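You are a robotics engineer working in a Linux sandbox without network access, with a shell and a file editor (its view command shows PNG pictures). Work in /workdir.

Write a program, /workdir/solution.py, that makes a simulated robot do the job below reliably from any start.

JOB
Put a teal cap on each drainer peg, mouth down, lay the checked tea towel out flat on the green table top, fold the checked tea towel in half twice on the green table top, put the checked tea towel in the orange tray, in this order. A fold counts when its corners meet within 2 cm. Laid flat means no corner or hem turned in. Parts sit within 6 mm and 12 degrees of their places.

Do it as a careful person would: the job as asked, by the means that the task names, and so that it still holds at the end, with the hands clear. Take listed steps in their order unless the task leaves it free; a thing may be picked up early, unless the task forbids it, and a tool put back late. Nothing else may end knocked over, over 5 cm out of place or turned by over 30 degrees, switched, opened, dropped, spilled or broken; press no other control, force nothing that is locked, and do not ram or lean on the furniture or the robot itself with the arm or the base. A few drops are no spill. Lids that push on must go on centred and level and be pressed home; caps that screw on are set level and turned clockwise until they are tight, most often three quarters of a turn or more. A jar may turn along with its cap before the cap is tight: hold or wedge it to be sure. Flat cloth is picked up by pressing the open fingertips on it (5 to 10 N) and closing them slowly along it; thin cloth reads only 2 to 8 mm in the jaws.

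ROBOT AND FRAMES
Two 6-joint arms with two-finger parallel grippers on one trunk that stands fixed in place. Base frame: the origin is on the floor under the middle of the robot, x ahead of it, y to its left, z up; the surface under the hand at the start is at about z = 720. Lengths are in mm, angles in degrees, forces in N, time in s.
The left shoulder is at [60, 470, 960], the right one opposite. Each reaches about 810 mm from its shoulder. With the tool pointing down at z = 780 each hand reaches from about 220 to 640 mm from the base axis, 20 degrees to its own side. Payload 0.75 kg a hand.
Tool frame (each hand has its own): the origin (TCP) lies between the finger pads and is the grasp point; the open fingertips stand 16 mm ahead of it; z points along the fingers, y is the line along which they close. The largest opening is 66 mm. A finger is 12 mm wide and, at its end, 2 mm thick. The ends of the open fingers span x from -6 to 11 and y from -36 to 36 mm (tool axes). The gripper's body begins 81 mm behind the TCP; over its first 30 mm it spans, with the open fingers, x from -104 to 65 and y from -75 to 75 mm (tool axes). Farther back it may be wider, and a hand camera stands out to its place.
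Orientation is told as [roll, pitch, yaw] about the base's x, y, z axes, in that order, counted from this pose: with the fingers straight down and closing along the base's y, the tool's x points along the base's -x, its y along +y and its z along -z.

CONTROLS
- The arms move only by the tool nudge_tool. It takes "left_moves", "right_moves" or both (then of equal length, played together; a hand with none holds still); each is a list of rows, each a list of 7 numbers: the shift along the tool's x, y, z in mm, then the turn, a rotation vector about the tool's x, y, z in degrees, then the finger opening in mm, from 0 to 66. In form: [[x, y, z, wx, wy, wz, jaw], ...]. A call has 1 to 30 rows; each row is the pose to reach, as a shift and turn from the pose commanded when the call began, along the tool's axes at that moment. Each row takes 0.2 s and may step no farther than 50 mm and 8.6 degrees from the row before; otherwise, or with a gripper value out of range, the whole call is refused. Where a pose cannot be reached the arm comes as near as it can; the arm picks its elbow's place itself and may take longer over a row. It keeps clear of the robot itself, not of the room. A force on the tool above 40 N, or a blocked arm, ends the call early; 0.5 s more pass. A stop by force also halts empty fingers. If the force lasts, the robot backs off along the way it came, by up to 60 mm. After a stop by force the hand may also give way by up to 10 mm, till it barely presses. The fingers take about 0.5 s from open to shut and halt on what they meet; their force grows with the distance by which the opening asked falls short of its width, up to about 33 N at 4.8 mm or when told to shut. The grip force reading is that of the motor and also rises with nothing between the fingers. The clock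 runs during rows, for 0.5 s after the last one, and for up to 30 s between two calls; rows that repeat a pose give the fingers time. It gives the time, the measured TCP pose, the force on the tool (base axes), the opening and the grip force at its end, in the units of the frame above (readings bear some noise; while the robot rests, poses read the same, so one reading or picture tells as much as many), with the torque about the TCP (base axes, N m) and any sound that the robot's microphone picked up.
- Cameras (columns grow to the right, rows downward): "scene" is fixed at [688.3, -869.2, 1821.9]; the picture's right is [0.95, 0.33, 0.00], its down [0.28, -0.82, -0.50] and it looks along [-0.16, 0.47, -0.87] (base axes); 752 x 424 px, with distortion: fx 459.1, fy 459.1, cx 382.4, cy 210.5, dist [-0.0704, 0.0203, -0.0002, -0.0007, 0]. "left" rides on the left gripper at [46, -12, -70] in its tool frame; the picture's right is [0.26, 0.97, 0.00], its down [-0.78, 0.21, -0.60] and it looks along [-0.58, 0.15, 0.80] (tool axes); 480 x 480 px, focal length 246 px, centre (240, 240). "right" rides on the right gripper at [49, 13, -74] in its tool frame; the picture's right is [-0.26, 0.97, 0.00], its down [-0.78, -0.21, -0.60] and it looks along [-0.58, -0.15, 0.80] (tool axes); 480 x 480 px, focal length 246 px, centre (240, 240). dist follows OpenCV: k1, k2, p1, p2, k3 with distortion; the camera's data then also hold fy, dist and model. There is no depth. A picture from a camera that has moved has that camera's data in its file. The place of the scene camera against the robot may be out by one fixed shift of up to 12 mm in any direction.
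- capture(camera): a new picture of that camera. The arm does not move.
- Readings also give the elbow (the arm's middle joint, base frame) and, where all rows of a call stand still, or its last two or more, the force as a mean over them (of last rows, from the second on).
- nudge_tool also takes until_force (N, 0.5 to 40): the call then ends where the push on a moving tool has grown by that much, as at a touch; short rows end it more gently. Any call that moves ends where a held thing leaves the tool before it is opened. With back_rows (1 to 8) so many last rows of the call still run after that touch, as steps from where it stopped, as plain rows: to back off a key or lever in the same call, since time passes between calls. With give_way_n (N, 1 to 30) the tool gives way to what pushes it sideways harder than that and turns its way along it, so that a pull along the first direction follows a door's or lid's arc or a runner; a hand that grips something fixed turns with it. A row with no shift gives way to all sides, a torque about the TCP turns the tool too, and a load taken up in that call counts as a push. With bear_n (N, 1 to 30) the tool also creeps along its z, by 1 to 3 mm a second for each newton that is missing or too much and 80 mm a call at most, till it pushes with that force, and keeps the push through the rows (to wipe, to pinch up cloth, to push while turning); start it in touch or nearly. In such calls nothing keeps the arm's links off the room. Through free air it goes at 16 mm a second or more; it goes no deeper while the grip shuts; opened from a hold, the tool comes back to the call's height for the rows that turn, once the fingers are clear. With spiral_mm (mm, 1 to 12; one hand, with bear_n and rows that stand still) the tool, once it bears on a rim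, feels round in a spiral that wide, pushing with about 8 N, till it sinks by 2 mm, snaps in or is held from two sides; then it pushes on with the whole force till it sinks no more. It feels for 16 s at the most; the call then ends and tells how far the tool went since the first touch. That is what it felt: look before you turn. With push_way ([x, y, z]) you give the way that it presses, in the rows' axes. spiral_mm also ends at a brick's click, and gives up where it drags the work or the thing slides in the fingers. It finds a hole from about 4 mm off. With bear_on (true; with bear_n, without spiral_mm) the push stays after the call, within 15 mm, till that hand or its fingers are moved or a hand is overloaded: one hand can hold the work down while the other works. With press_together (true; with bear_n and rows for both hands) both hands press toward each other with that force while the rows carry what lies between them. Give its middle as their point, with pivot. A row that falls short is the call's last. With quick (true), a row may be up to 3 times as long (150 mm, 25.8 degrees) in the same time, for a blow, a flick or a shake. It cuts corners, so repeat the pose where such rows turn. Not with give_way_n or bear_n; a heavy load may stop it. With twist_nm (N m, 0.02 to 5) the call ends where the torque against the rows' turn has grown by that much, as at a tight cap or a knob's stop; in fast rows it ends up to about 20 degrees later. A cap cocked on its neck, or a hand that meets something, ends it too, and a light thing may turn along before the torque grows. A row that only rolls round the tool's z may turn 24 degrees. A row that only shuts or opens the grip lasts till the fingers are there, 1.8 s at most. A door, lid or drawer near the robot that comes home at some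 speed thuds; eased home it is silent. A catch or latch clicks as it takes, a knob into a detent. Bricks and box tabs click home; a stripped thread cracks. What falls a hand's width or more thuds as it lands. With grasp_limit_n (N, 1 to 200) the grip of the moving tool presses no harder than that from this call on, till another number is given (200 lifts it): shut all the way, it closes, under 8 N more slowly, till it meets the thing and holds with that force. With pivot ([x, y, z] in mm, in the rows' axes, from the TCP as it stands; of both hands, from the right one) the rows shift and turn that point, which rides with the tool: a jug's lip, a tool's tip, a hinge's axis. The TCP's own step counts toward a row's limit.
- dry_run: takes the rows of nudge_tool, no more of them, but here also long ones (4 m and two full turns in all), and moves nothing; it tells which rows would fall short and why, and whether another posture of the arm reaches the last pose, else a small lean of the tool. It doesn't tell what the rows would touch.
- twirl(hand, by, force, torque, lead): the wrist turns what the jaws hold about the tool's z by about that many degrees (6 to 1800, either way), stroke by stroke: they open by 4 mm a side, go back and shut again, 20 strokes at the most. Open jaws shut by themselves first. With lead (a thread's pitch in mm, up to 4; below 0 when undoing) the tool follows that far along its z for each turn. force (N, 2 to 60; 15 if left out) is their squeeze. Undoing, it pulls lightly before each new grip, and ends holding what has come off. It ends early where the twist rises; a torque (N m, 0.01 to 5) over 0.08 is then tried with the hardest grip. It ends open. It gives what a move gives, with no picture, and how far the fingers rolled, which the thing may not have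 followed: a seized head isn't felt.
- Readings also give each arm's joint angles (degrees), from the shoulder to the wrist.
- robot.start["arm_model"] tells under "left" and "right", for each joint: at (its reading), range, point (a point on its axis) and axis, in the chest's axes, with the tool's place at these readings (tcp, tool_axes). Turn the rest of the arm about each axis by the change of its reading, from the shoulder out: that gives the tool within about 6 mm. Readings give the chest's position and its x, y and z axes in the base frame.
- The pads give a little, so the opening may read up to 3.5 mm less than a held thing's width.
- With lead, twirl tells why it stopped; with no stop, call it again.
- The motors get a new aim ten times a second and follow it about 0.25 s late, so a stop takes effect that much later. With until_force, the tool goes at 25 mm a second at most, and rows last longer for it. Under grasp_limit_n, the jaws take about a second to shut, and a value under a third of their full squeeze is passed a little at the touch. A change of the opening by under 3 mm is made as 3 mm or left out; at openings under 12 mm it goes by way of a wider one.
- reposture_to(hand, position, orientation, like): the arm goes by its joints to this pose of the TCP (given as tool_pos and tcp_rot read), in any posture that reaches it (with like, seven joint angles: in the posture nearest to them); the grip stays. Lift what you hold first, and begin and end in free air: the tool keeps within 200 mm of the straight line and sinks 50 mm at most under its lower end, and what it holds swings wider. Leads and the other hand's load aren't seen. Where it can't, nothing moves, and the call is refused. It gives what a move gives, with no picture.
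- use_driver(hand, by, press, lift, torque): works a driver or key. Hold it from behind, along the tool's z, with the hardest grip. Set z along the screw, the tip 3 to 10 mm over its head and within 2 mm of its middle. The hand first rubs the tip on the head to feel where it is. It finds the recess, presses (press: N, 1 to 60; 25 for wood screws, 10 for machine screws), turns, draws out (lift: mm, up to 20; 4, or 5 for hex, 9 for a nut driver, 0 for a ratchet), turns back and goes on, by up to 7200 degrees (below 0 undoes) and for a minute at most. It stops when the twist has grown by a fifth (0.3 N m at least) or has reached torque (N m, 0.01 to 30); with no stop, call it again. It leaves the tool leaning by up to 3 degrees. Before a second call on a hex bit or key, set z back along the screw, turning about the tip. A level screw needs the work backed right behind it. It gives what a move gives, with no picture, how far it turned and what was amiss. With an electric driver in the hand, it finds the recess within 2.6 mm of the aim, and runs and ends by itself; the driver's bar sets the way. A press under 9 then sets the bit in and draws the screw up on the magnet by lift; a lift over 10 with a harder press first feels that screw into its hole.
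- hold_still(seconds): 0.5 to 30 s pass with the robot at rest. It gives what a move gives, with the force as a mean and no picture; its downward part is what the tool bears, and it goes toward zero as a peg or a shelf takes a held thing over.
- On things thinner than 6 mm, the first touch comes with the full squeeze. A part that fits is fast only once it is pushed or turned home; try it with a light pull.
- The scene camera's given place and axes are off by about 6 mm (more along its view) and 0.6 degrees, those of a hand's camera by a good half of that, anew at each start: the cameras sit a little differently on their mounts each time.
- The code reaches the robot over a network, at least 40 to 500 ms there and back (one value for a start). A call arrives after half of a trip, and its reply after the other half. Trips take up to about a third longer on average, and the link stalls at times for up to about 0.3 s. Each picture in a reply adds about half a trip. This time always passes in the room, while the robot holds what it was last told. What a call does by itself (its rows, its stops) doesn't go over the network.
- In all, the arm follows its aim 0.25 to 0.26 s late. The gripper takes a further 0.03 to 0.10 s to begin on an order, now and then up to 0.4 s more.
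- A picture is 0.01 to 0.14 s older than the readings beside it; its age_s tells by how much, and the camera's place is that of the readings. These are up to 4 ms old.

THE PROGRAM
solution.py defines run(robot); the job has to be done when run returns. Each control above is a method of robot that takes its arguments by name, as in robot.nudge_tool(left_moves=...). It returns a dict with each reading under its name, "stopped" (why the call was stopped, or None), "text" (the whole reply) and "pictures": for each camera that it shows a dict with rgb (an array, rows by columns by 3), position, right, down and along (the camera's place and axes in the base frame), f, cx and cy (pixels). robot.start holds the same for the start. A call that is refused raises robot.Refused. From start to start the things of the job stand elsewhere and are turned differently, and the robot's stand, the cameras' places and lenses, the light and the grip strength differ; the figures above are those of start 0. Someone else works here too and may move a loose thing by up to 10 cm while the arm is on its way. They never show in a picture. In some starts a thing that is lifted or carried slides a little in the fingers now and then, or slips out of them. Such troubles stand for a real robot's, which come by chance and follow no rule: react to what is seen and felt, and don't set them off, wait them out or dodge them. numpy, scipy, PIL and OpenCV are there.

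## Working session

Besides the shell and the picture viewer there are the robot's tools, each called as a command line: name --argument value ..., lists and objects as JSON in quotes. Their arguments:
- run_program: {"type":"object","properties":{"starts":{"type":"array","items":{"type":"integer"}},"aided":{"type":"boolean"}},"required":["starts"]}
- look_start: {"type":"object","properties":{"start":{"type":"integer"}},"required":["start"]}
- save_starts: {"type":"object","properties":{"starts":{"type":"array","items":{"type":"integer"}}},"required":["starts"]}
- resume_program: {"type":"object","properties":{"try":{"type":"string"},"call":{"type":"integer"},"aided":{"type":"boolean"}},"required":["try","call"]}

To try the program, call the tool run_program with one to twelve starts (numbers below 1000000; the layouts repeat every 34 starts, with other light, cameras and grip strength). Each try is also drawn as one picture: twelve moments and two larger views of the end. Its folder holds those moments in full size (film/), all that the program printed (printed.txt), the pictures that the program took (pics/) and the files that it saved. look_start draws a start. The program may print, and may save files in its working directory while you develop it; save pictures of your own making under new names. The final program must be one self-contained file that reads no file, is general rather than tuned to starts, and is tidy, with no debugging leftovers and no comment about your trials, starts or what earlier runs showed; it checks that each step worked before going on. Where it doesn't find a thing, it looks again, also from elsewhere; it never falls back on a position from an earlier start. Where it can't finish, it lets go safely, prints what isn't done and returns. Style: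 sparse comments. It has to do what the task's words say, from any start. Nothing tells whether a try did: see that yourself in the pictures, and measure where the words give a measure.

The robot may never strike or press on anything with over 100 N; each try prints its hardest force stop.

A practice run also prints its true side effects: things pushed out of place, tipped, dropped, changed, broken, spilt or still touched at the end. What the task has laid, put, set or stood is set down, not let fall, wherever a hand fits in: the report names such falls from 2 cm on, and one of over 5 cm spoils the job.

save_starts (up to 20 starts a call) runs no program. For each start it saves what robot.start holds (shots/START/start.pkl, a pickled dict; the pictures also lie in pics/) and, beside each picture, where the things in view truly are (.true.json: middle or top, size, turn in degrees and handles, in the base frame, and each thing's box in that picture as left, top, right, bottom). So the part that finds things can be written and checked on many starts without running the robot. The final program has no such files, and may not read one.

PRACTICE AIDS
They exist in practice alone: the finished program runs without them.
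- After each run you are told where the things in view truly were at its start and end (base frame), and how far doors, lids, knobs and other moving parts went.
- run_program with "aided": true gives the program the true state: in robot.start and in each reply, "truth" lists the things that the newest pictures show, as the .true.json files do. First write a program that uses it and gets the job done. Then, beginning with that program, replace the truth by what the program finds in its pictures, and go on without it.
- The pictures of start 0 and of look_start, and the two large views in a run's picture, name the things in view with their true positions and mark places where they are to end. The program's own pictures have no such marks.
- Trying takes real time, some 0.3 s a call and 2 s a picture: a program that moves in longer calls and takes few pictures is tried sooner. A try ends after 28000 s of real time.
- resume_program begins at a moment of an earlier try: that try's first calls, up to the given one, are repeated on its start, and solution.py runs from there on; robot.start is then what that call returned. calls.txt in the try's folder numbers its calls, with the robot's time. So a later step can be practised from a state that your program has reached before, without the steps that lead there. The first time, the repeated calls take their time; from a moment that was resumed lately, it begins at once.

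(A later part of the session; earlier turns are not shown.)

```bash
cd /workdir; cat dev/cloth.py
```

```text
# ---------------------------------------------------------------- towel

TOWEL = np.array([463., 316.])
STRIP, PACKET = TOWEL * [1, .5], TOWEL / 2
CLOTH_Z = 722.
NEAREST = 278.


class Cloth:
    """The towel's footprint on the table."""

    def __init__(self, views, rig, z=CLOTH_Z, checked=.03):
        self.plan = plan = Plan(rig.outline(), 10, 1.5)
        verdicts = plan.vote(views, lambda v: np.where(v.pale, 1., -1. * (v.green | v.wood | v.orange)), z)
        checks = plan.vote(views, lambda v: v.blue * 2. - 1, z) > 0
        self.known = (verdicts != 0) & (depth_inside(plan.points, rig.outline()) > 0)
        self.known &= depth_inside(plan.points, rectangle(rig.board, BOARD_SIZE)) < -4
        pale = morph(self.known & (verdicts > 0), cv2.MORPH_OPEN, 1)
        patches = [blob for blob in blobs(pale, 200) if checks[blob].mean() >= checked]
        self.mask = np.zeros_like(pale)
        if patches:
            gaps = distance_transform_edt(~patches[0]) * plan.step
            self.mask = binary_fill_holes(np.any([blob for blob in patches if gaps[blob].min() < 90], 0))
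        self.bare = self.known & (verdicts < 0) & ~self.mask
        self.points = plan.points[self.mask]
        self.area = len(self.points) * plan.step ** 2

    def fit(self, size):
        return self.plan.fit(self.mask * 1. - self.bare, size)

    def fills(self, size):
        depth = depth_inside(self.plan.points, rectangle(self.fit(size), size))
        astray = (self.mask & (depth < -22)) | (self.bare & (depth > 22))
        return astray.sum() * self.plan.step ** 2 < 100 and self.area > .6 * size.prod()

    def change(self, earlier):
        lost = self.bare & morph(earlier.mask, cv2.MORPH_ERODE, 5)
        return lost.sum() * self.plan.step ** 2

    def corners(self, angle):
        """The outermost points along the diagonals, in the order of rectangle(); NaN where one is not in plain view."""
        found = []
        for diagonal in rectangle(np.array([0, 0, angle]), (2, 2)):
            reach = self.points @ unit(diagonal)
            corner = self.points[reach > reach.max() - 1.5].mean(0)
            around = norm(self.plan.points - corner) < 9
            found.append(corner if self.known[around].mean() > .85 else [np.nan] * 2)
        return np.array(found)

    def corner_near(self, guess, diagonal, within):
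        """The outermost point along the diagonal, if it is in plain view and that near the guess."""
        points = self.points[norm(self.points - guess) < 70]
        if len(points):
            reach = points @ unit(diagonal)
            corner = points[reach > reach.max() - 1.5].mean(0)
            if norm(corner - guess) < within and self.known[norm(self.plan.points - corner) < 5].mean() > .9:
                return corner
        return None

    def edge(self, start, way):
        line = start + np.arange(0, 80, .5)[:, None] * way
        return line[np.argmax(self.plan.at(self.mask * 1., line) < .5)]


class Spatula:
    """A hand held aslant, one finger above the other, so that the lower one can get under cloth."""

    def __init__(self, hands, side):
        self.hands, self.side, self.arm = hands, side, hands[side]
        self.sign = 1 if side == 'right' else -1
        self.floor = TABLE_Z

    def way(self, spot, wish, margin=10):
        """The direction nearest to the wish in which the wrist lets the fingers point."""
        outward = bearing(spot - self.arm.shoulder[:2])
        return heading(self.sign * max(self.sign * bearing(wish), self.sign * outward + margin))

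    def at(self, spot, height, way, slope, flip=0., opening=0.):
        """The pose with the lower fingertip at that height; flip rolls the camera from the near side over the top."""
        for slope in np.arange(slope, 90, .5):
            T = pose(UP, bearing(way) - 90 * self.sign, 0, self.sign * (90 - slope))
            T = T @ nudged([0, 0, 0, 0, 0, self.sign * flip])
            T[:3, 3] = at_height(spot, self.floor + height) + (opening / 2 * np.sign(T[2, 1]) + 3 * T[2, 1]) * T[:3, 1]
            if apply(T, BODY)[:, 2].min() > self.floor + 8:
                break
        return self.arm.eased(T, UP)

    def feel_table(self, spot, *stance):
        self.hands.follow({self.side: [self.at(spot, h, *stance) for h in (30, 9)]}, 15, settle=2)
        self.hands.press({self.side: self.at(spot, -2, *stance)}, 2)
        self.floor += self.arm.tip()[2, 3] - self.at(spot, 0, *stance)[2, 3]

    def clamp(self, spot, low, high, way, slope):
        """Brings the upper finger down on the lower one, which rises from low to high meanwhile; gives the opening."""
        jaws = np.linspace(self.arm.jaw, 0, 7)[1:]
        path = [self.at(spot, h, way, slope, 0, w) for h, w in zip(np.linspace(low, high, 7)[1:], jaws)]
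        self.hands.drag({self.side: path}, {self.side: 0}, {self.side: jaws})
        self.hands.set_jaws({self.side: 0}, free=False, grasp_limit_n=200)
        self.arm.jaw = 0
        return self.arm.width

    def scoop(self, spot, way, depth, height, slope, opening, climb):
        """Skims the table to get under a crease, raises it till the layers hang along the fingers, and shuts."""
        self.hands.move(self.side, self.at(spot - 40 * way, 60, way, 45, 0, opening), jaw=opening)
        self.feel_table(spot - 11 * way, way, slope, 0, opening)
        skim = [(d, climb * (max(d, 0) / depth) ** 2 - .5) for d in np.linspace(-8, depth, 8)]
        rise = np.linspace(skim[-1], (depth + 3, height), 5)[1:]
        for part in (skim, rise):
            path = [self.at(spot + d * way, h, way, slope, 0, opening) for d, h in part]
            self.hands.drag({self.side: path}, {self.side: 0})
            peek('scoop', self, path[-1])
        return self.clamp(spot + rise[-1, 0] * way, height, height + 2, way, slope)

    def let_go(self, spot, way):
        self.hands.set_jaws({self.side: 30}, 2)
        self.hands.follow({self.side: [self.at(spot - back * way, height, way, slope, 0, 30)
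                                       for back, height, slope in ((15, 14, 38), (45, 80, 55))]}, 12)


class Towel:
    def __init__(self, hands, rig):
        self.hands, self.rig = hands, rig
        self.middle, self.alarms = None, 0
        self.left, self.right = (Spatula(hands, side) for side in SIDES)

    def free_y(self):
        """The middle of the room that the spread towel needs beside the draining board."""
        return rectangle(self.rig.board, BOARD_SIZE)[:, 1].max() + 325

    def look(self, *names):
        return [self.rig.look(name, learn=True) for name in names]

    def inspect(self, enough=lambda cloth: True):
        """Looks at the towel with both hands, from more places until the footprint is good enough."""
        views = []
        if self.middle is None:
            cloth = Cloth(self.look('scene'), self.rig)
            self.middle = cloth.points.mean(0) if cloth.area else self.rig.table[:2] + [-100, 350]
        for back, apart, z, yaw in ((60, 140, 900, 0), (0, 210, 930, 40), (110, 170, 1000, -30)):
            x, y = np.clip(self.middle[0] - back, 320, 480), np.clip(self.middle[1], -40, 400)
            spots = {'left': [x, y + apart, z], 'right': [x, min(y - apart, -60), z]}
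            self.hands.follow({s: [self.hands[s].eased(pose(spots[s], yaw * k, -10))] for s, k in zip(SIDES, (-1, 1))},
                              40, {s: 66 for s in SIDES})
            views += self.look(*SIDES, 'scene')
            cloth = Cloth(views, self.rig)
            if cloth.area > 5000:
                self.middle = cloth.points.mean(0)
                if enough(cloth):
                    return cloth
        if cloth.area < 5000:
            raise Trouble('the towel is not in sight')
        return cloth

    def folds(self):
        """How often the towel is folded, going by its footprint; None if that has no such shape."""
        def count(cloth):
            return next((i for i, size in enumerate((TOWEL, STRIP, PACKET)) if cloth.fills(size)), None)

        return count(self.inspect(lambda cloth: count(cloth) is not None))

    def approach(self, cloth, goals, opening):
        """Brings the hands just over their goals; backs off if the towel no longer lies as it did."""
        self.hands.follow({s: [shifted(T, 80 * UP), shifted(T, 28 * UP)] for s, T in goals.items()},
                          jaws={s: opening for s in goals})
        if Cloth(self.look(*SIDES, 'scene'), self.rig).change(cloth) > 1200 * (1 + self.alarms):
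            self.alarms += 1
            self.hands.rise(goals, 70)
            return False
        self.alarms = 0
        self.hands.follow({s: [shifted(T, 10 * UP)] for s, T in goals.items()}, 8, settle=1.5 if opening else 4)
        return True

    def glide(self, cloth, paths):
        """Slides the towel under the closed fingertips."""
        starts = {s: path[0] for s, path in paths.items()}
        if self.approach(cloth, starts, 0):
            self.hands.press(starts, 4)
            self.hands.drag(paths, dict.fromkeys(paths, 4))
            self.hands.rise(paths, 70)

    def swivel(self, cloth, place, goal, spot, early=0.):
        """Turns and shifts the towel to the goal with two fingertips that draw it taut between them."""
        t = np.linspace(0, 1, 30)[:, None]
        angles = place[2] + t[:, 0] * (goal[2] - place[2])
        u, centres = heading(angles).T, place[:2] + t * (1 + early * (1 - t)) * (goal[:2] - place[:2])
        paths = {}
        for side, k in zip(SIDES, (1, -1)):
            spots = itertools.product(np.arange(spot[0], 20, -5), spot[1] * np.array([1, 1.12, 1.25, .8]))
            tracks = [centres + k * (1 + .02 * t) * (a * u + b * across(u))
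                      for a, b in sorted(spots, key=lambda other: norm(np.subtract(other, spot)))]
            tracks = [p for p in tracks if p[:, 0].min() > NEAREST and norm(p - self.hands[side].shoulder[:2]).max() < 692]
            if not tracks:
                raise Trouble('the towel is out of reach')
            paths[side] = [self.hands[side].eased(pose(at_height(p, CLOTH_Z), angle - angles.mean()))
                           for p, angle in zip(tracks[0], angles)]
        self.glide(cloth, paths)
        self.middle = goal[:2]

    def smooth(self, cloth, corners, i, slack):
        """Draws the side from corner i to the next one out to its length."""
        way = unit(corners[(i + 1) % 4] - corners[i])
        ends = [(corners[i], -way), (corners[(i + 1) % 4], way)]
        if i % 2:
            jobs = dict(zip(SIDES, sorted(ends, key=lambda end: -end[0][1])))
        else:
            jobs = {'left' if i else 'right': max(ends, key=lambda end: end[0][0])}
        paths = {}
        for side, (corner, outward) in jobs.items():
            spots = corner + 25 * across(way) + np.linspace(-30, slack / len(jobs) - 24, 8)[:, None] * outward
            paths[side] = [self.hands[side].eased(pose(at_height(p, CLOTH_Z))) for p in spots]
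        self.glide(cloth, paths)

    def lay_flat(self):
        goal = np.array([450., self.free_y(), 90])
        for _ in range(8):
            cloth = self.inspect()
            place = cloth.fit(TOWEL)
            place[2] = wrap(place[2] - 50, 180) + 50
            if place[2] < 15 and (place[:2] - 135 * heading(place[2]) - 100 * heading(place[2] + 90))[0] < NEAREST:
                self.swivel(cloth, place, goal + [15, 25, place[2] - 50], (170, 115), .5)
                continue
            if abs(place[2] - 90) > 15 or norm(place[:2] - goal[:2]) > 40 or rectangle(place, TOWEL)[2, 0] < NEAREST:
                self.swivel(cloth, place, goal, (170, 100 if place[2] < 90 else -100), .8)
                continue
            cloth, corners = self.outline(TOWEL, cloth)
            slack = np.tile(TOWEL[::-1], 2) - norm(np.roll(corners, -1, 0) - corners)
            if slack.max() < 20:
                return
            self.smooth(cloth, corners, slack.argmax(), slack.max())
        raise Trouble('the towel does not come to lie flat')

    def grip(self, side, spot, yaw, lean=0., z=CLOTH_Z):
        T = pose(at_height(spot, z), yaw, lean)
        return self.hands[side].eased(T, T[:3, 1])

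    def pinch(self, grips, force):
        for _ in range(3):
            self.hands.press(grips, force)
            rows = int(max(self.hands[s].width for s in grips) / 5) + 1
            if not self.hands.set_jaws({s: 0 for s in grips}, rows, free=False, grasp_limit_n=200)['stopped']:
                break
            for side in grips:
                self.hands[side].jaw = min(self.hands[side].width, 66)
        for side in grips:
            self.hands[side].jaw = 0
        return self.holding(grips)

    def holding(self, sides):
        return all(self.hands[s].width > 1 for s in sides)

    def check_hold(self, sides):
        if not self.holding(sides):
            raise Trouble('the towel has slipped out of the fingers')

    def unpinch(self, grips, opening):
        """Spreads the gathered cloth again and lifts the hands off it."""
        self.hands.press(grips, 4)
        self.hands.set_jaws({s: opening for s in grips}, 8, free=False)
        self.hands.rise(grips, 70)

    def lift(self, grips, height):
        self.hands.follow({s: [self.hands[s].eased(shifted(T, h * UP)) for h in np.linspace(40, height, 4)]
                           for s, T in grips.items()}, 15)

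    def drape(self, holds, end, way, slope, opening, floor=TABLE_Z):
        """Lowers the hanging cloth while moving along the way, so that it trails and lies down with its fold at the end."""
        def at(side, back, height, tilt):
            offset, yaw, lean = holds[side]
            R = turn(at_height(across(way), 0) * tilt) @ pose([0, 0, 0], yaw, lean)[:3, :3]
            return self.hands[side].eased(frame(at_height(end + offset - back * way, floor + height), R))

        tilt = slope[-1][2]
        self.hands.follow({s: [at(s, *slope[0])] for s in holds}, 20)
        self.hands.follow({s: [at(s, *spot) for spot in slope[1:]] for s in holds}, 15)
        jaws = [*np.linspace(0, opening, 9)[1:], opening]
        paths = {s: [at(s, -w / 2, 14 + w / 2 * np.sin(np.radians(tilt)), tilt) for w in jaws] for s in holds}
        self.hands.send({s: self.hands[s].aims(self.hands[s].joint_path(p)) for s, p in paths.items()},
                        {s: jaws for s in holds})
        self.hands.follow({s: [at(s, -opening / 2 - 10, 80, tilt / 2)] for s in holds}, 15)
        self.middle = end - way * slope[0][0] * .4

    def outline(self, size, cloth=None):
        """The footprint and its corners: near right, far right, far left, near left."""
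        def plain(cloth):
            return np.isfinite(cloth.corners(wrap(cloth.fit(size)[2], 90))).all()

        if cloth is None or not plain(cloth):
            cloth = self.inspect(plain)
        place = cloth.fit(size)
        angle = wrap(place[2], 90)
        fitted = rectangle([*place[:2], angle], size if abs(place[2]) < 45 else size[::-1])
        corners = cloth.corners(angle)
        return cloth, np.where(np.isfinite(corners), corners, fitted)

    def fold_lengthwise(self):
        """Pinches both ends of the long middle line, lifts, and lays the two hanging halves down together."""
        for _ in range(4):
            cloth, corners = self.outline(TOWEL)
            v = unit((corners[2:] - corners[:2]).mean(0))
            centre = corners.mean(0)
            half = (corners[2:] - corners[:2]).mean(0) @ v / 2 - 22
            grips = {s: self.grip(s, centre + k * half * v, bearing(v) - 90 - 90 * k) for s, k in zip(SIDES, (1, -1))}
            if not self.approach(cloth, grips, 44):
                continue
            if not self.pinch(grips, 7):
                self.unpinch(grips, 44)
                continue
            self.lift(grips, 190)
            self.check_hold(grips)
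            holds = {s: (np.array([0, k * (half + 3)]), -90 * k, 0) for s, k in zip(SIDES, (1, -1))}
            self.drape(holds, np.array([328., self.free_y()]), heading(180),
                       [(275, 185, 0), (260, 162, 0), (150, 115, 5), (85, 80, 15), (20, 35, 25), (0, 14, 25)], 44)
            return
        raise Trouble('the towel cannot be pinched')

    def fold_once(self):
        if self.folds() != 1:
            self.lay_flat()
            self.fold_lengthwise()
            if self.folds() != 1:
                raise Trouble('the first fold has not come out')
```

```bash
cd /workdir; cat dev/variants.txt; cat dev/resume.txt | tail -3; head -c 300 solution.py
```

```text
{}
024_start31 3
033_start11 3
038_start11 3
"""Caps onto the drainer pegs, then the tea towel: laid flat, folded twice, put in the tray."""
import itertools

import cv2
import numpy as np
from scipy.ndimage import binary_fill_holes, distance_transform_edt, map_coordinates
from scipy.optimize import least_squares, minimize
from scipy.spatial.t
```

run_program --starts '[272,273,274,275,276,277,278,279,280,281,282,283]' --aided true

```text
start 272: the program ran to its end; ended at 515 s after 330 calls; force stops 0; side effects: none; picture: runs/073_start272/film.png
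truly, at the start (base frame, mm): teal bottle cap middle [335.0, -518.0, 734.0], turned -90.0 degrees; teal bottle cap middle [325.0, -459.0, 734.0], turned -40.0 degrees; teal bottle cap middle [335.0, -400.0, 734.0], turned 10.0 degrees; teal bottle cap middle [325.0, -341.0, 734.0], turned 60.0 degrees; teal bottle cap middle [335.0, -282.0, 734.0], turned 110.0 degrees; checked tea towel middle [448.0, 188.0, 720.0], its own corners [[234.0, -5.0, 716.0], [691.0, 62.0, 722.0], [657.0, 376.0, 721.0], [230.0, 308.0, 678.0]], 100% lying open; green table top top [548.0, -200.0, 720.0], turned -90.0 degrees; orange tray top [613.0, -400.0, 724.0], turned 0.0 degrees; cap drainer middle [420.0, -400.0, 746.0], turned 0.0 degrees; draining board middle [378.0, -400.0, 724.0], turned 0.0 degrees; folded yellow t-shirt middle [471.0, -688.0, 751.0], turned -89.0 degrees; folded yellow t-shirt middle [469.0, -685.0, 730.0], turned -91.0 degrees; orange tray middle [613.0, -400.0, 735.0], turned 0.0 degrees
truly, at the end (base frame, mm): teal bottle cap middle [419.0, -501.0, 759.0], turned -91.0 degrees; teal bottle cap middle [421.0, -449.0, 759.0], turned -41.0 degrees; teal bottle cap middle [417.0, -400.0, 759.0], turned 10.0 degrees; teal bottle cap middle [418.0, -351.0, 759.0], turned 60.0 degrees; teal bottle cap middle [417.0, -299.0, 759.0], turned 109.0 degrees; checked tea towel middle [611.0, -424.0, 728.0], its own corners [[539.0, -304.0, 726.0], [540.0, -316.0, 728.0], [535.0, -312.0, 730.0], [536.0, -319.0, 725.0]], 27% lying open; green table top top [548.0, -200.0, 720.0], turned -90.0 degrees; orange tray top [613.0, -401.0, 724.0], turned 0.0 degrees; draining board middle [378.0, -400.0, 724.0], turned 0.0 degrees; cap drainer middle [420.0, -400.0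, 746.0], turned 0.0 degrees; orange tray middle [613.0, -401.0, 735.0], turned 0.0 degrees; folded yellow t-shirt middle [471.0, -688.0, 751.0], turned -89.0 degrees; folded yellow t-shirt middle [469.0, -685.0, 730.0], turned -91.0 degrees
The job is done.

start 273: the program ran to its end; ended at 590 s after 322 calls; force stops 0; side effects: none; picture: runs/073_start273/film.png
truly, at the start (base frame, mm): teal bottle cap middle [285.0, -468.0, 734.0], turned -90.0 degrees; teal bottle cap middle [275.0, -409.0, 734.0], turned -40.0 degrees; teal bottle cap middle [285.0, -350.0, 734.0], turned 10.0 degrees; teal bottle cap middle [275.0, -291.0, 734.0], turned 60.0 degrees; teal bottle cap middle [285.0, -232.0, 734.0], turned 110.0 degrees; checked tea towel middle [418.0, 239.0, 720.0], its own corners [[165.0, 168.0, 673.0], [573.0, 13.0, 722.0], [690.0, 307.0, 721.0], [254.0, 462.0, 721.0]], 100% lying open; green table top top [498.0, -150.0, 720.0], turned -90.0 degrees; orange tray top [563.0, -350.0, 724.0], turned 0.0 degrees; cap drainer middle [370.0, -350.0, 746.0], turned 0.0 degrees; draining board middle [328.0, -350.0, 724.0], turned 0.0 degrees; folded yellow t-shirt middle [421.0, -638.0, 751.0], turned -89.0 degrees; folded yellow t-shirt middle [419.0, -635.0, 730.0], turned -91.0 degrees; orange tray middle [563.0, -350.0, 735.0], turned 0.0 degrees
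truly, at the end (base frame, mm): teal bottle cap middle [369.0, -449.0, 759.0], turned -90.0 degrees; teal bottle cap middle [370.0, -400.0, 759.0], turned -41.0 degrees; teal bottle cap middle [368.0, -351.0, 759.0], turned 11.0 degrees; teal bottle cap middle [369.0, -300.0, 759.0], turned 60.0 degrees; teal bottle cap middle [370.0, -249.0, 759.0], turned 110.0 degrees; checked tea towel middle [565.0, -354.0, 728.0], its own corners [[487.0, -237.0, 726.0], [492.0, -248.0, 728.0], [488.0, -246.0, 730.0], [487.0, -249.0, 725.0]], 27% lying open; green table top top [498.0, -150.0, 720.0], turned -90.0 degrees; orange tray top [563.0, -350.0, 724.0], turned 0.0 degrees; cap drainer middle [370.0, -350.0, 746.0], turned 0.0 degrees; draining board middle [328.0, -350.0, 724.0], turned 0.0 degrees; folded yellow t-shirt middle [421.0, -638.0, 751.0], turned -89.0 degrees; folded yellow t-shirt middle [419.0, -635.0, 730.0], turned -91.0 degrees; orange tray middle [563.0, -350.0, 735.0], turned 0.0 degrees
The job is done.

start 274: the program ran to its end; ended at 549 s after 360 calls; force stops 0; side effects: none; picture: runs/073_start274/film.png
truly, at the start (base frame, mm): teal bottle cap middle [285.0, -468.0, 734.0], turned -90.0 degrees; teal bottle cap middle [275.0, -409.0, 734.0], turned -40.0 degrees; teal bottle cap middle [285.0, -350.0, 734.0], turned 10.0 degrees; teal bottle cap middle [275.0, -291.0, 734.0], turned 60.0 degrees; teal bottle cap middle [285.0, -232.0, 734.0], turned 110.0 degrees; checked tea towel middle [403.0, 267.0, 720.0], its own corners [[173.0, 186.0, 658.0], [566.0, 47.0, 722.0], [672.0, 346.0, 721.0], [231.0, 474.0, 698.0]], 100% lying open; green table top top [498.0, -150.0, 720.0], turned -90.0 degrees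; orange tray top [563.0, -350.0, 724.0], turned 0.0 degrees; draining board middle [328.0, -350.0, 724.0], turned 0.0 degrees; cap drainer middle [370.0, -350.0, 746.0], turned 0.0 degrees; orange tray middle [563.0, -350.0, 735.0], turned 0.0 degrees; folded yellow t-shirt middle [421.0, -638.0, 751.0], turned -89.0 degrees; folded yellow t-shirt middle [419.0, -635.0, 730.0], turned -91.0 degrees
truly, at the end (base frame, mm): teal bottle cap middle [373.0, -450.0, 759.0], turned -92.0 degrees; teal bottle cap middle [370.0, -400.0, 759.0], turned -41.0 degrees; teal bottle cap middle [370.0, -349.0, 759.0], turned 11.0 degrees; teal bottle cap middle [372.0, -300.0, 759.0], turned 59.0 degrees; teal bottle cap middle [370.0, -250.0, 759.0], turned 110.0 degrees; checked tea towel middle [559.0, -378.0, 728.0], its own corners [[485.0, -252.0, 725.0], [482.0, -281.0, 728.0], [482.0, -274.0, 730.0], [482.0, -270.0, 725.0]], 27% lying open; green table top top [498.0, -150.0, 720.0], turned -90.0 degrees; orange tray top [563.0, -351.0, 724.0], turned 0.0 degrees; cap drainer middle [370.0, -350.0, 746.0], turned 0.0 degrees; draining board middle [328.0, -350.0, 724.0], turned 0.0 degrees; folded yellow t-shirt middle [421.0, -638.0, 751.0], turned -89.0 degrees; folded yellow t-shirt middle [419.0, -635.0, 730.0], turned -91.0 degrees; orange tray middle [563.0, -351.0, 735.0], turned 0.0 degrees; door lever middle [139.0, 772.0, 1021.0], turned to -0.0 degrees (shut 0.0, open 40.0)
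truly, parts that move: door lever turns from 0 (shut) to 40 (open) degrees: -0 at the start, -0 to -0 on the way, -0 at the end
The job is done.

start 275: the program ran to its end; ended at 462 s after 312 calls; force stops 0; side effects: none; picture: runs/073_start275/film.png
truly, at the start (base frame, mm): teal bottle cap middle [285.0, -468.0, 734.0], turned -90.0 degrees; teal bottle cap middle [275.0, -409.0, 734.0], turned -40.0 degrees; teal bottle cap middle [285.0, -350.0, 734.0], turned 10.0 degrees; teal bottle cap middle [275.0, -291.0, 734.0], turned 60.0 degrees; teal bottle cap middle [285.0, -232.0, 734.0], turned 110.0 degrees; checked tea towel middle [449.0, 200.0, 721.0], its own corners [[204.0, 46.0, 721.0], [667.0, 34.0, 722.0], [687.0, 350.0, 721.0], [224.0, 362.0, 721.0]], 100% lying open; green table top top [498.0, -150.0, 720.0], turned -90.0 degrees; orange tray top [563.0, -350.0, 724.0], turned 0.0 degrees; cap drainer middle [370.0, -350.0, 746.0], turned 0.0 degrees; draining board middle [328.0, -350.0, 724.0], turned 0.0 degrees; folded yellow t-shirt middle [421.0, -638.0, 751.0], turned -89.0 degrees; folded yellow t-shirt middle [419.0, -635.0, 730.0], turned -91.0 degrees; orange tray middle [563.0, -350.0, 735.0], turned 0.0 degrees
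truly, at the end (base frame, mm): teal bottle cap middle [370.0, -449.0, 759.0], turned -91.0 degrees; teal bottle cap middle [369.0, -399.0, 759.0], turned -40.0 degrees; teal bottle cap middle [369.0, -350.0, 759.0], turned 10.0 degrees; teal bottle cap middle [371.0, -299.0, 759.0], turned 77.0 degrees; teal bottle cap middle [370.0, -248.0, 759.0], turned 111.0 degrees; checked tea towel middle [561.0, -358.0, 728.0], its own corners [[483.0, -242.0, 726.0], [487.0, -251.0, 728.0], [480.0, -252.0, 730.0], [482.0, -254.0, 725.0]], 27% lying open; green table top top [498.0, -150.0, 720.0], turned -90.0 degrees; orange tray top [563.0, -350.0, 724.0], turned 0.0 degrees; cap drainer middle [370.0, -350.0, 746.0], turned 0.0 degrees; draining board middle [328.0, -350.0, 724.0], turned 0.0 degrees; folded yellow t-shirt middle [421.0, -638.0, 751.0], turned -89.0 degrees; folded yellow t-shirt middle [419.0, -635.0, 730.0], turned -91.0 degrees; orange tray middle [563.0, -350.0, 735.0], turned 0.0 degrees
The job is done.

start 276: the program ran to its end; ended at 520 s after 348 calls; force stops 0; side effects: none; picture: runs/073_start276/film.png
truly, at the start (base frame, mm): teal bottle cap middle [285.0, -468.0, 734.0], turned -90.0 degrees; teal bottle cap middle [275.0, -409.0, 734.0], turned -40.0 degrees; teal bottle cap middle [285.0, -350.0, 734.0], turned 10.0 degrees; teal bottle cap middle [275.0, -291.0, 734.0], turned 60.0 degrees; teal bottle cap middle [285.0, -232.0, 734.0], turned 110.0 degrees; checked tea towel middle [380.0, 229.0, 718.0], its own corners [[182.0, 112.0, 643.0], [569.0, 32.0, 722.0], [635.0, 342.0, 721.0], [182.0, 421.0, 712.0]], 97% lying open; green table top top [498.0, -150.0, 720.0], turned -90.0 degrees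; orange tray top [563.0, -350.0, 724.0], turned 0.0 degrees; cap drainer middle [370.0, -350.0, 746.0], turned 0.0 degrees; draining board middle [328.0, -350.0, 724.0], turned 0.0 degrees; orange tray middle [563.0, -350.0, 735.0], turned 0.0 degrees; folded yellow t-shirt middle [421.0, -638.0, 751.0], turned -89.0 degrees; folded yellow t-shirt middle [419.0, -635.0, 730.0], turned -91.0 degrees
truly, at the end (base frame, mm): teal bottle cap middle [369.0, -450.0, 759.0], turned -90.0 degrees; teal bottle cap middle [369.0, -399.0, 759.0], turned -41.0 degrees; teal bottle cap middle [370.0, -350.0, 759.0], turned 10.0 degrees; teal bottle cap middle [371.0, -299.0, 759.0], turned 58.0 degrees; teal bottle cap middle [369.0, -249.0, 759.0], turned 110.0 degrees; checked tea towel middle [563.0, -371.0, 728.0], its own corners [[488.0, -254.0, 726.0], [488.0, -266.0, 728.0], [483.0, -263.0, 730.0], [487.0, -268.0, 725.0]], 26% lying open; green table top top [498.0, -150.0, 720.0], turned -90.0 degrees; orange tray top [563.0, -350.0, 724.0], turned 0.0 degrees; cap drainer middle [370.0, -350.0, 746.0], turned 0.0 degrees; draining board middle [328.0, -350.0, 724.0], turned 0.0 degrees; folded yellow t-shirt middle [421.0, -638.0, 751.0], turned -89.0 degrees; folded yellow t-shirt middle [419.0, -635.0, 730.0], turned -91.0 degrees; orange tray middle [563.0, -350.0, 735.0], turned 0.0 degrees
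The job is done.

start 277: the program ran to its end; ended at 690 s after 424 calls; force stops 0; side effects: none; picture: runs/073_start277/film.png
truly, at the start (base frame, mm): teal bottle cap middle [335.0, -518.0, 734.0], turned -90.0 degrees; teal bottle cap middle [325.0, -459.0, 734.0], turned -40.0 degrees; teal bottle cap middle [335.0, -400.0, 734.0], turned 10.0 degrees; teal bottle cap middle [325.0, -341.0, 734.0], turned 60.0 degrees; teal bottle cap middle [335.0, -282.0, 734.0], turned 110.0 degrees; checked tea towel middle [502.0, 169.0, 721.0], its own corners [[249.0, 29.0, 721.0], [710.0, -9.0, 722.0], [748.0, 305.0, 721.0], [286.0, 343.0, 721.0]], 100% lying open; green table top top [548.0, -200.0, 720.0], turned -90.0 degrees; orange tray top [613.0, -400.0, 724.0], turned 0.0 degrees; draining board middle [378.0, -400.0, 724.0], turned 0.0 degrees; cap drainer middle [420.0, -400.0, 746.0], turned 0.0 degrees
truly, at the end (base frame, mm): teal bottle cap middle [420.0, -500.0, 759.0], turned -90.0 degrees; teal bottle cap middle [419.0, -451.0, 759.0], turned -40.0 degrees; teal bottle cap middle [421.0, -399.0, 759.0], turned 10.0 degrees; teal bottle cap middle [421.0, -350.0, 759.0], turned 61.0 degrees; teal bottle cap middle [421.0, -300.0, 759.0], turned 110.0 degrees; checked tea towel middle [609.0, -414.0, 728.0], its own corners [[535.0, -297.0, 726.0], [534.0, -307.0, 728.0], [529.0, -307.0, 730.0], [533.0, -309.0, 725.0]], 27% lying open; green table top top [548.0, -200.0, 720.0], turned -90.0 degrees; orange tray top [613.0, -400.0, 724.0], turned 0.0 degrees; draining board middle [378.0, -400.0, 724.0], turned 0.0 degrees; cap drainer middle [420.0, -400.0, 746.0], turned 0.0 degrees; orange tray middle [613.0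, -400.0, 735.0], turned 0.0 degrees; folded yellow t-shirt middle [471.0, -688.0, 751.0], turned -89.0 degrees; folded yellow t-shirt middle [469.0, -685.0, 730.0], turned -91.0 degrees
The job is done.

start 278: the program ran to its end; ended at 419 s after 309 calls; force stops 0; side effects: none; picture: runs/073_start278/film.png
truly, at the start (base frame, mm): teal bottle cap middle [335.0, -518.0, 734.0], turned -90.0 degrees; teal bottle cap middle [325.0, -459.0, 734.0], turned -40.0 degrees; teal bottle cap middle [335.0, -400.0, 734.0], turned 10.0 degrees; teal bottle cap middle [325.0, -341.0, 734.0], turned 60.0 degrees; teal bottle cap middle [335.0, -282.0, 734.0], turned 110.0 degrees; checked tea towel middle [449.0, 215.0, 719.0], its own corners [[224.0, 144.0, 651.0], [604.0, -11.0, 722.0], [721.0, 283.0, 721.0], [285.0, 424.0, 694.0]], 100% lying open; green table top top [548.0, -200.0, 720.0], turned -90.0 degrees; orange tray top [613.0, -400.0, 724.0], turned 0.0 degrees; cap drainer middle [420.0, -400.0, 746.0], turned 0.0 degrees; draining board middle [378.0, -400.0, 724.0], turned 0.0 degrees; orange tray middle [613.0, -400.0, 735.0], turned 0.0 degrees; folded yellow t-shirt middle [471.0, -688.0, 751.0], turned -89.0 degrees; folded yellow t-shirt middle [469.0, -685.0, 730.0], turned -91.0 degrees
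truly, at the end (base frame, mm): teal bottle cap middle [423.0, -502.0, 759.0], turned -90.0 degrees; teal bottle cap middle [422.0, -452.0, 759.0], turned -40.0 degrees; teal bottle cap middle [420.0, -400.0, 759.0], turned 10.0 degrees; teal bottle cap middle [420.0, -353.0, 759.0], turned 60.0 degrees; teal bottle cap middle [421.0, -301.0, 759.0], turned 109.0 degrees; checked tea towel middle [615.0, -417.0, 728.0], its own corners [[533.0, -306.0, 725.0], [539.0, -309.0, 727.0], [534.0, -305.0, 728.0], [532.0, -323.0, 725.0]], 26% lying open; green table top top [548.0, -200.0, 720.0], turned -90.0 degrees; orange tray top [613.0, -400.0, 724.0], turned 0.0 degrees; draining board middle [378.0, -400.0, 724.0], turned 0.0 degrees; cap drainer middle [420.0, -400.0, 746.0], turned 0.0 degrees; orange tray middle [613.0, -400.0, 735.0], turned 0.0 degrees; folded yellow t-shirt middle [471.0, -688.0, 751.0], turned -89.0 degrees; folded yellow t-shirt middle [469.0, -685.0, 730.0], turned -91.0 degrees
The job is done.

start 279: the program ran to its end; ended at 644 s after 340 calls; force stops 0; side effects: none; picture: runs/073_start279/film.png
truly, at the start (base frame, mm): teal bottle cap middle [285.0, -468.0, 734.0], turned -90.0 degrees; teal bottle cap middle [275.0, -409.0, 734.0], turned -40.0 degrees; teal bottle cap middle [285.0, -350.0, 734.0], turned 10.0 degrees; teal bottle cap middle [275.0, -291.0, 734.0], turned 60.0 degrees; teal bottle cap middle [285.0, -232.0, 734.0], turned 110.0 degrees; checked tea towel middle [381.0, 223.0, 718.0], its own corners [[182.0, 94.0, 650.0], [579.0, 36.0, 722.0], [630.0, 348.0, 721.0], [179.0, 406.0, 704.0]], 98% lying open; green table top top [498.0, -150.0, 720.0], turned -90.0 degrees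; orange tray top [563.0, -350.0, 724.0], turned 0.0 degrees; cap drainer middle [370.0, -350.0, 746.0], turned 0.0 degrees; draining board middle [328.0, -350.0, 724.0], turned 0.0 degrees; folded yellow t-shirt middle [421.0, -638.0, 751.0], turned -89.0 degrees; folded yellow t-shirt middle [419.0, -635.0, 730.0], turned -91.0 degrees; orange tray middle [563.0, -350.0, 735.0], turned 0.0 degrees
truly, at the end (base frame, mm): teal bottle cap middle [370.0, -449.0, 759.0], turned -81.0 degrees; teal bottle cap middle [370.0, -399.0, 759.0], turned -40.0 degrees; teal bottle cap middle [370.0, -350.0, 759.0], turned 10.0 degrees; teal bottle cap middle [369.0, -299.0, 759.0], turned 61.0 degrees; teal bottle cap middle [369.0, -250.0, 759.0], turned 110.0 degrees; checked tea towel middle [564.0, -359.0, 728.0], its own corners [[486.0, -244.0, 726.0], [485.0, -258.0, 728.0], [483.0, -253.0, 729.0], [486.0, -257.0, 725.0]], 27% lying open; green table top top [498.0, -150.0, 720.0], turned -90.0 degrees; orange tray top [563.0, -350.0, 724.0], turned 0.0 degrees; cap drainer middle [370.0, -350.0, 746.0], turned 0.0 degrees; draining board middle [328.0, -350.0, 724.0], turned 0.0 degrees; folded yellow t-shirt middle [421.0, -638.0, 751.0], turned -89.0 degrees; folded yellow t-shirt middle [419.0, -635.0, 730.0], turned -91.0 degrees; orange tray middle [563.0, -350.0, 735.0], turned 0.0 degrees
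The job is done.

start 280: the program ran to its end; ended at 526 s after 328 calls; force stops 0; side effects: none; picture: runs/073_start280/film.png
truly, at the start (base frame, mm): teal bottle cap middle [285.0, -468.0, 734.0], turned -90.0 degrees; teal bottle cap middle [275.0, -409.0, 734.0], turned -40.0 degrees; teal bottle cap middle [285.0, -350.0, 734.0], turned 10.0 degrees; teal bottle cap middle [275.0, -291.0, 734.0], turned 60.0 degrees; teal bottle cap middle [285.0, -232.0, 734.0], turned 110.0 degrees; checked tea towel middle [459.0, 216.0, 721.0], its own corners [[205.0, 77.0, 721.0], [666.0, 37.0, 722.0], [705.0, 351.0, 721.0], [244.0, 391.0, 721.0]], 100% lying open; green table top top [498.0, -150.0, 720.0], turned -90.0 degrees; orange tray top [563.0, -350.0, 724.0], turned 0.0 degrees; cap drainer middle [370.0, -350.0, 746.0], turned 0.0 degrees; draining board middle [328.0, -350.0, 724.0], turned 0.0 degrees; orange tray middle [563.0, -350.0, 735.0], turned 0.0 degrees; folded yellow t-shirt middle [421.0, -638.0, 751.0], turned -89.0 degrees; folded yellow t-shirt middle [419.0, -635.0, 730.0], turned -91.0 degrees
truly, at the end (base frame, mm): teal bottle cap middle [370.0, -449.0, 759.0], turned -91.0 degrees; teal bottle cap middle [372.0, -400.0, 759.0], turned -44.0 degrees; teal bottle cap middle [370.0, -350.0, 759.0], turned 10.0 degrees; teal bottle cap middle [371.0, -301.0, 759.0], turned 64.0 degrees; teal bottle cap middle [370.0, -249.0, 759.0], turned 110.0 degrees; checked tea towel middle [562.0, -358.0, 728.0], its own corners [[493.0, -236.0, 727.0], [493.0, -249.0, 728.0], [488.0, -248.0, 730.0], [490.0, -249.0, 725.0]], 26% lying open; green table top top [498.0, -150.0, 720.0], turned -90.0 degrees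; orange tray top [563.0, -351.0, 724.0], turned 0.0 degrees; cap drainer middle [370.0, -350.0, 746.0], turned 0.0 degrees; draining board middle [328.0, -350.0, 724.0], turned 0.0 degrees; folded yellow t-shirt middle [421.0, -638.0, 751.0], turned -89.0 degrees; folded yellow t-shirt middle [419.0, -635.0, 730.0], turned -91.0 degrees; orange tray middle [563.0, -351.0, 735.0], turned 0.0 degrees
The job is done.

start 281: the program ran to its end; ended at 442 s after 311 calls; force stops 0; side effects: none; picture: runs/073_start281/film.png
truly, at the start (base frame, mm): teal bottle cap middle [285.0, -468.0, 734.0], turned -90.0 degrees; teal bottle cap middle [275.0, -409.0, 734.0], turned -40.0 degrees; teal bottle cap middle [285.0, -350.0, 734.0], turned 10.0 degrees; teal bottle cap middle [275.0, -291.0, 734.0], turned 60.0 degrees; teal bottle cap middle [285.0, -232.0, 734.0], turned 110.0 degrees; checked tea towel middle [445.0, 199.0, 721.0], its own corners [[191.0, 60.0, 721.0], [652.0, 20.0, 722.0], [691.0, 334.0, 721.0], [230.0, 374.0, 721.0]], 100% lying open; green table top top [498.0, -150.0, 720.0], turned -90.0 degrees; orange tray top [563.0, -350.0, 724.0], turned 0.0 degrees; cap drainer middle [370.0, -350.0, 746.0], turned 0.0 degrees; draining board middle [328.0, -350.0, 724.0], turned 0.0 degrees; orange tray middle [563.0, -350.0, 735.0], turned 0.0 degrees; folded yellow t-shirt middle [421.0, -638.0, 751.0], turned -89.0 degrees; folded yellow t-shirt middle [419.0, -635.0, 730.0], turned -91.0 degrees
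truly, at the end (base frame, mm): teal bottle cap middle [370.0, -450.0, 759.0], turned -90.0 degrees; teal bottle cap middle [372.0, -399.0, 759.0], turned -39.0 degrees; teal bottle cap middle [370.0, -350.0, 759.0], turned 10.0 degrees; teal bottle cap middle [372.0, -298.0, 759.0], turned 60.0 degrees; teal bottle cap middle [373.0, -247.0, 759.0], turned 109.0 degrees; checked tea towel middle [570.0, -352.0, 728.0], its own corners [[492.0, -236.0, 726.0], [500.0, -247.0, 728.0], [494.0, -242.0, 730.0], [491.0, -247.0, 725.0]], 27% lying open; orange tray top [563.0, -350.0, 724.0], turned 0.0 degrees; cap drainer middle [370.0, -350.0, 746.0], turned 0.0 degrees; draining board middle [328.0, -350.0, 724.0], turned 0.0 degrees; folded yellow t-shirt middle [421.0, -638.0, 751.0], turned -89.0 degrees; folded yellow t-shirt middle [419.0, -635.0, 730.0], turned -91.0 degrees; orange tray middle [563.0, -350.0, 735.0], turned 0.0 degrees
The job is done.

start 282: the program ran to its end; ended at 458 s after 330 calls; force stops 0; side effects: none; picture: runs/073_start282/film.png
truly, at the start (base frame, mm): teal bottle cap middle [335.0, -518.0, 734.0], turned -90.0 degrees; teal bottle cap middle [325.0, -459.0, 734.0], turned -40.0 degrees; teal bottle cap middle [335.0, -400.0, 734.0], turned 10.0 degrees; teal bottle cap middle [325.0, -341.0, 734.0], turned 60.0 degrees; teal bottle cap middle [335.0, -282.0, 734.0], turned 110.0 degrees; checked tea towel middle [441.0, 204.0, 719.0], its own corners [[227.0, 19.0, 700.0], [678.0, 69.0, 722.0], [656.0, 384.0, 721.0], [233.0, 333.0, 673.0]], 100% lying open; green table top top [548.0, -200.0, 720.0], turned -90.0 degrees; orange tray top [613.0, -400.0, 724.0], turned 0.0 degrees; draining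 board middle [378.0, -400.0, 724.0], turned 0.0 degrees; cap drainer middle [420.0, -400.0, 746.0], turned 0.0 degrees; orange tray middle [613.0, -400.0, 735.0], turned 0.0 degrees
truly, at the end (base frame, mm): teal bottle cap middle [420.0, -501.0, 759.0], turned -90.0 degrees; teal bottle cap middle [421.0, -450.0, 759.0], turned -41.0 degrees; teal bottle cap middle [420.0, -401.0, 759.0], turned 10.0 degrees; teal bottle cap middle [420.0, -351.0, 759.0], turned 61.0 degrees; teal bottle cap middle [419.0, -299.0, 759.0], turned 110.0 degrees; checked tea towel middle [616.0, -421.0, 728.0], its own corners [[545.0, -306.0, 725.0], [545.0, -308.0, 727.0], [541.0, -305.0, 728.0], [543.0, -323.0, 725.0]], 27% lying open; green table top top [548.0, -200.0, 720.0], turned -90.0 degrees; orange tray top [613.0, -400.0, 724.0], turned 0.0 degrees; draining board middle [378.0, -400.0, 724.0], turned 0.0 degrees; cap drainer middle [420.0, -400.0, 746.0], turned 0.0 degrees; orange tray middle [613.0, -400.0, 735.0], turned 0.0 degrees; folded yellow t-shirt middle [471.0, -688.0, 751.0], turned -89.0 degrees; folded yellow t-shirt middle [469.0, -685.0, 730.0], turned -91.0 degrees
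The job is done.

start 283: the program ran to its end; ended at 418 s after 312 calls; force stops 0; side effects: none; picture: runs/073_start283/film.png
truly, at the start (base frame, mm): teal bottle cap middle [335.0, -518.0, 734.0], turned -90.0 degrees; teal bottle cap middle [325.0, -459.0, 734.0], turned -40.0 degrees; teal bottle cap middle [335.0, -400.0, 734.0], turned 10.0 degrees; teal bottle cap middle [325.0, -341.0, 734.0], turned 60.0 degrees; teal bottle cap middle [335.0, -282.0, 734.0], turned 110.0 degrees; checked tea towel middle [497.0, 168.0, 721.0], its own corners [[245.0, 26.0, 721.0], [706.0, -8.0, 722.0], [742.0, 306.0, 721.0], [280.0, 340.0, 721.0]], 100% lying open; green table top top [548.0, -200.0, 720.0], turned -90.0 degrees; orange tray top [613.0, -400.0, 724.0], turned 0.0 degrees; cap drainer middle [420.0, -400.0, 746.0], turned 0.0 degrees; draining board middle [378.0, -400.0, 724.0], turned 0.0 degrees; orange tray middle [613.0, -400.0, 735.0], turned 0.0 degrees; folded yellow t-shirt middle [471.0, -688.0, 751.0], turned -89.0 degrees; folded yellow t-shirt middle [469.0, -685.0, 730.0], turned -91.0 degrees
truly, at the end (base frame, mm): teal bottle cap middle [419.0, -500.0, 759.0], turned -90.0 degrees; teal bottle cap middle [419.0, -450.0, 759.0], turned -40.0 degrees; teal bottle cap middle [421.0, -400.0, 759.0], turned 11.0 degrees; teal bottle cap middle [421.0, -351.0, 759.0], turned 60.0 degrees; teal bottle cap middle [420.0, -300.0, 759.0], turned 109.0 degrees; checked tea towel middle [611.0, -407.0, 728.0], its own corners [[541.0, -286.0, 726.0], [540.0, -296.0, 728.0], [536.0, -295.0, 730.0], [539.0, -298.0, 725.0]], 26% lying open; green table top top [548.0, -200.0, 720.0], turned -90.0 degrees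; orange tray top [613.0, -400.0, 724.0], turned 0.0 degrees; draining board middle [378.0, -400.0, 724.0], turned 0.0 degrees; cap drainer middle [420.0, -400.0, 746.0], turned 0.0 degrees; orange tray middle [613.0, -400.0, 735.0], turned 0.0 degrees; folded yellow t-shirt middle [471.0, -688.0, 751.0], turned -89.0 degrees; folded yellow t-shirt middle [469.0, -685.0, 730.0], turned -91.0 degrees
The job is done.
```

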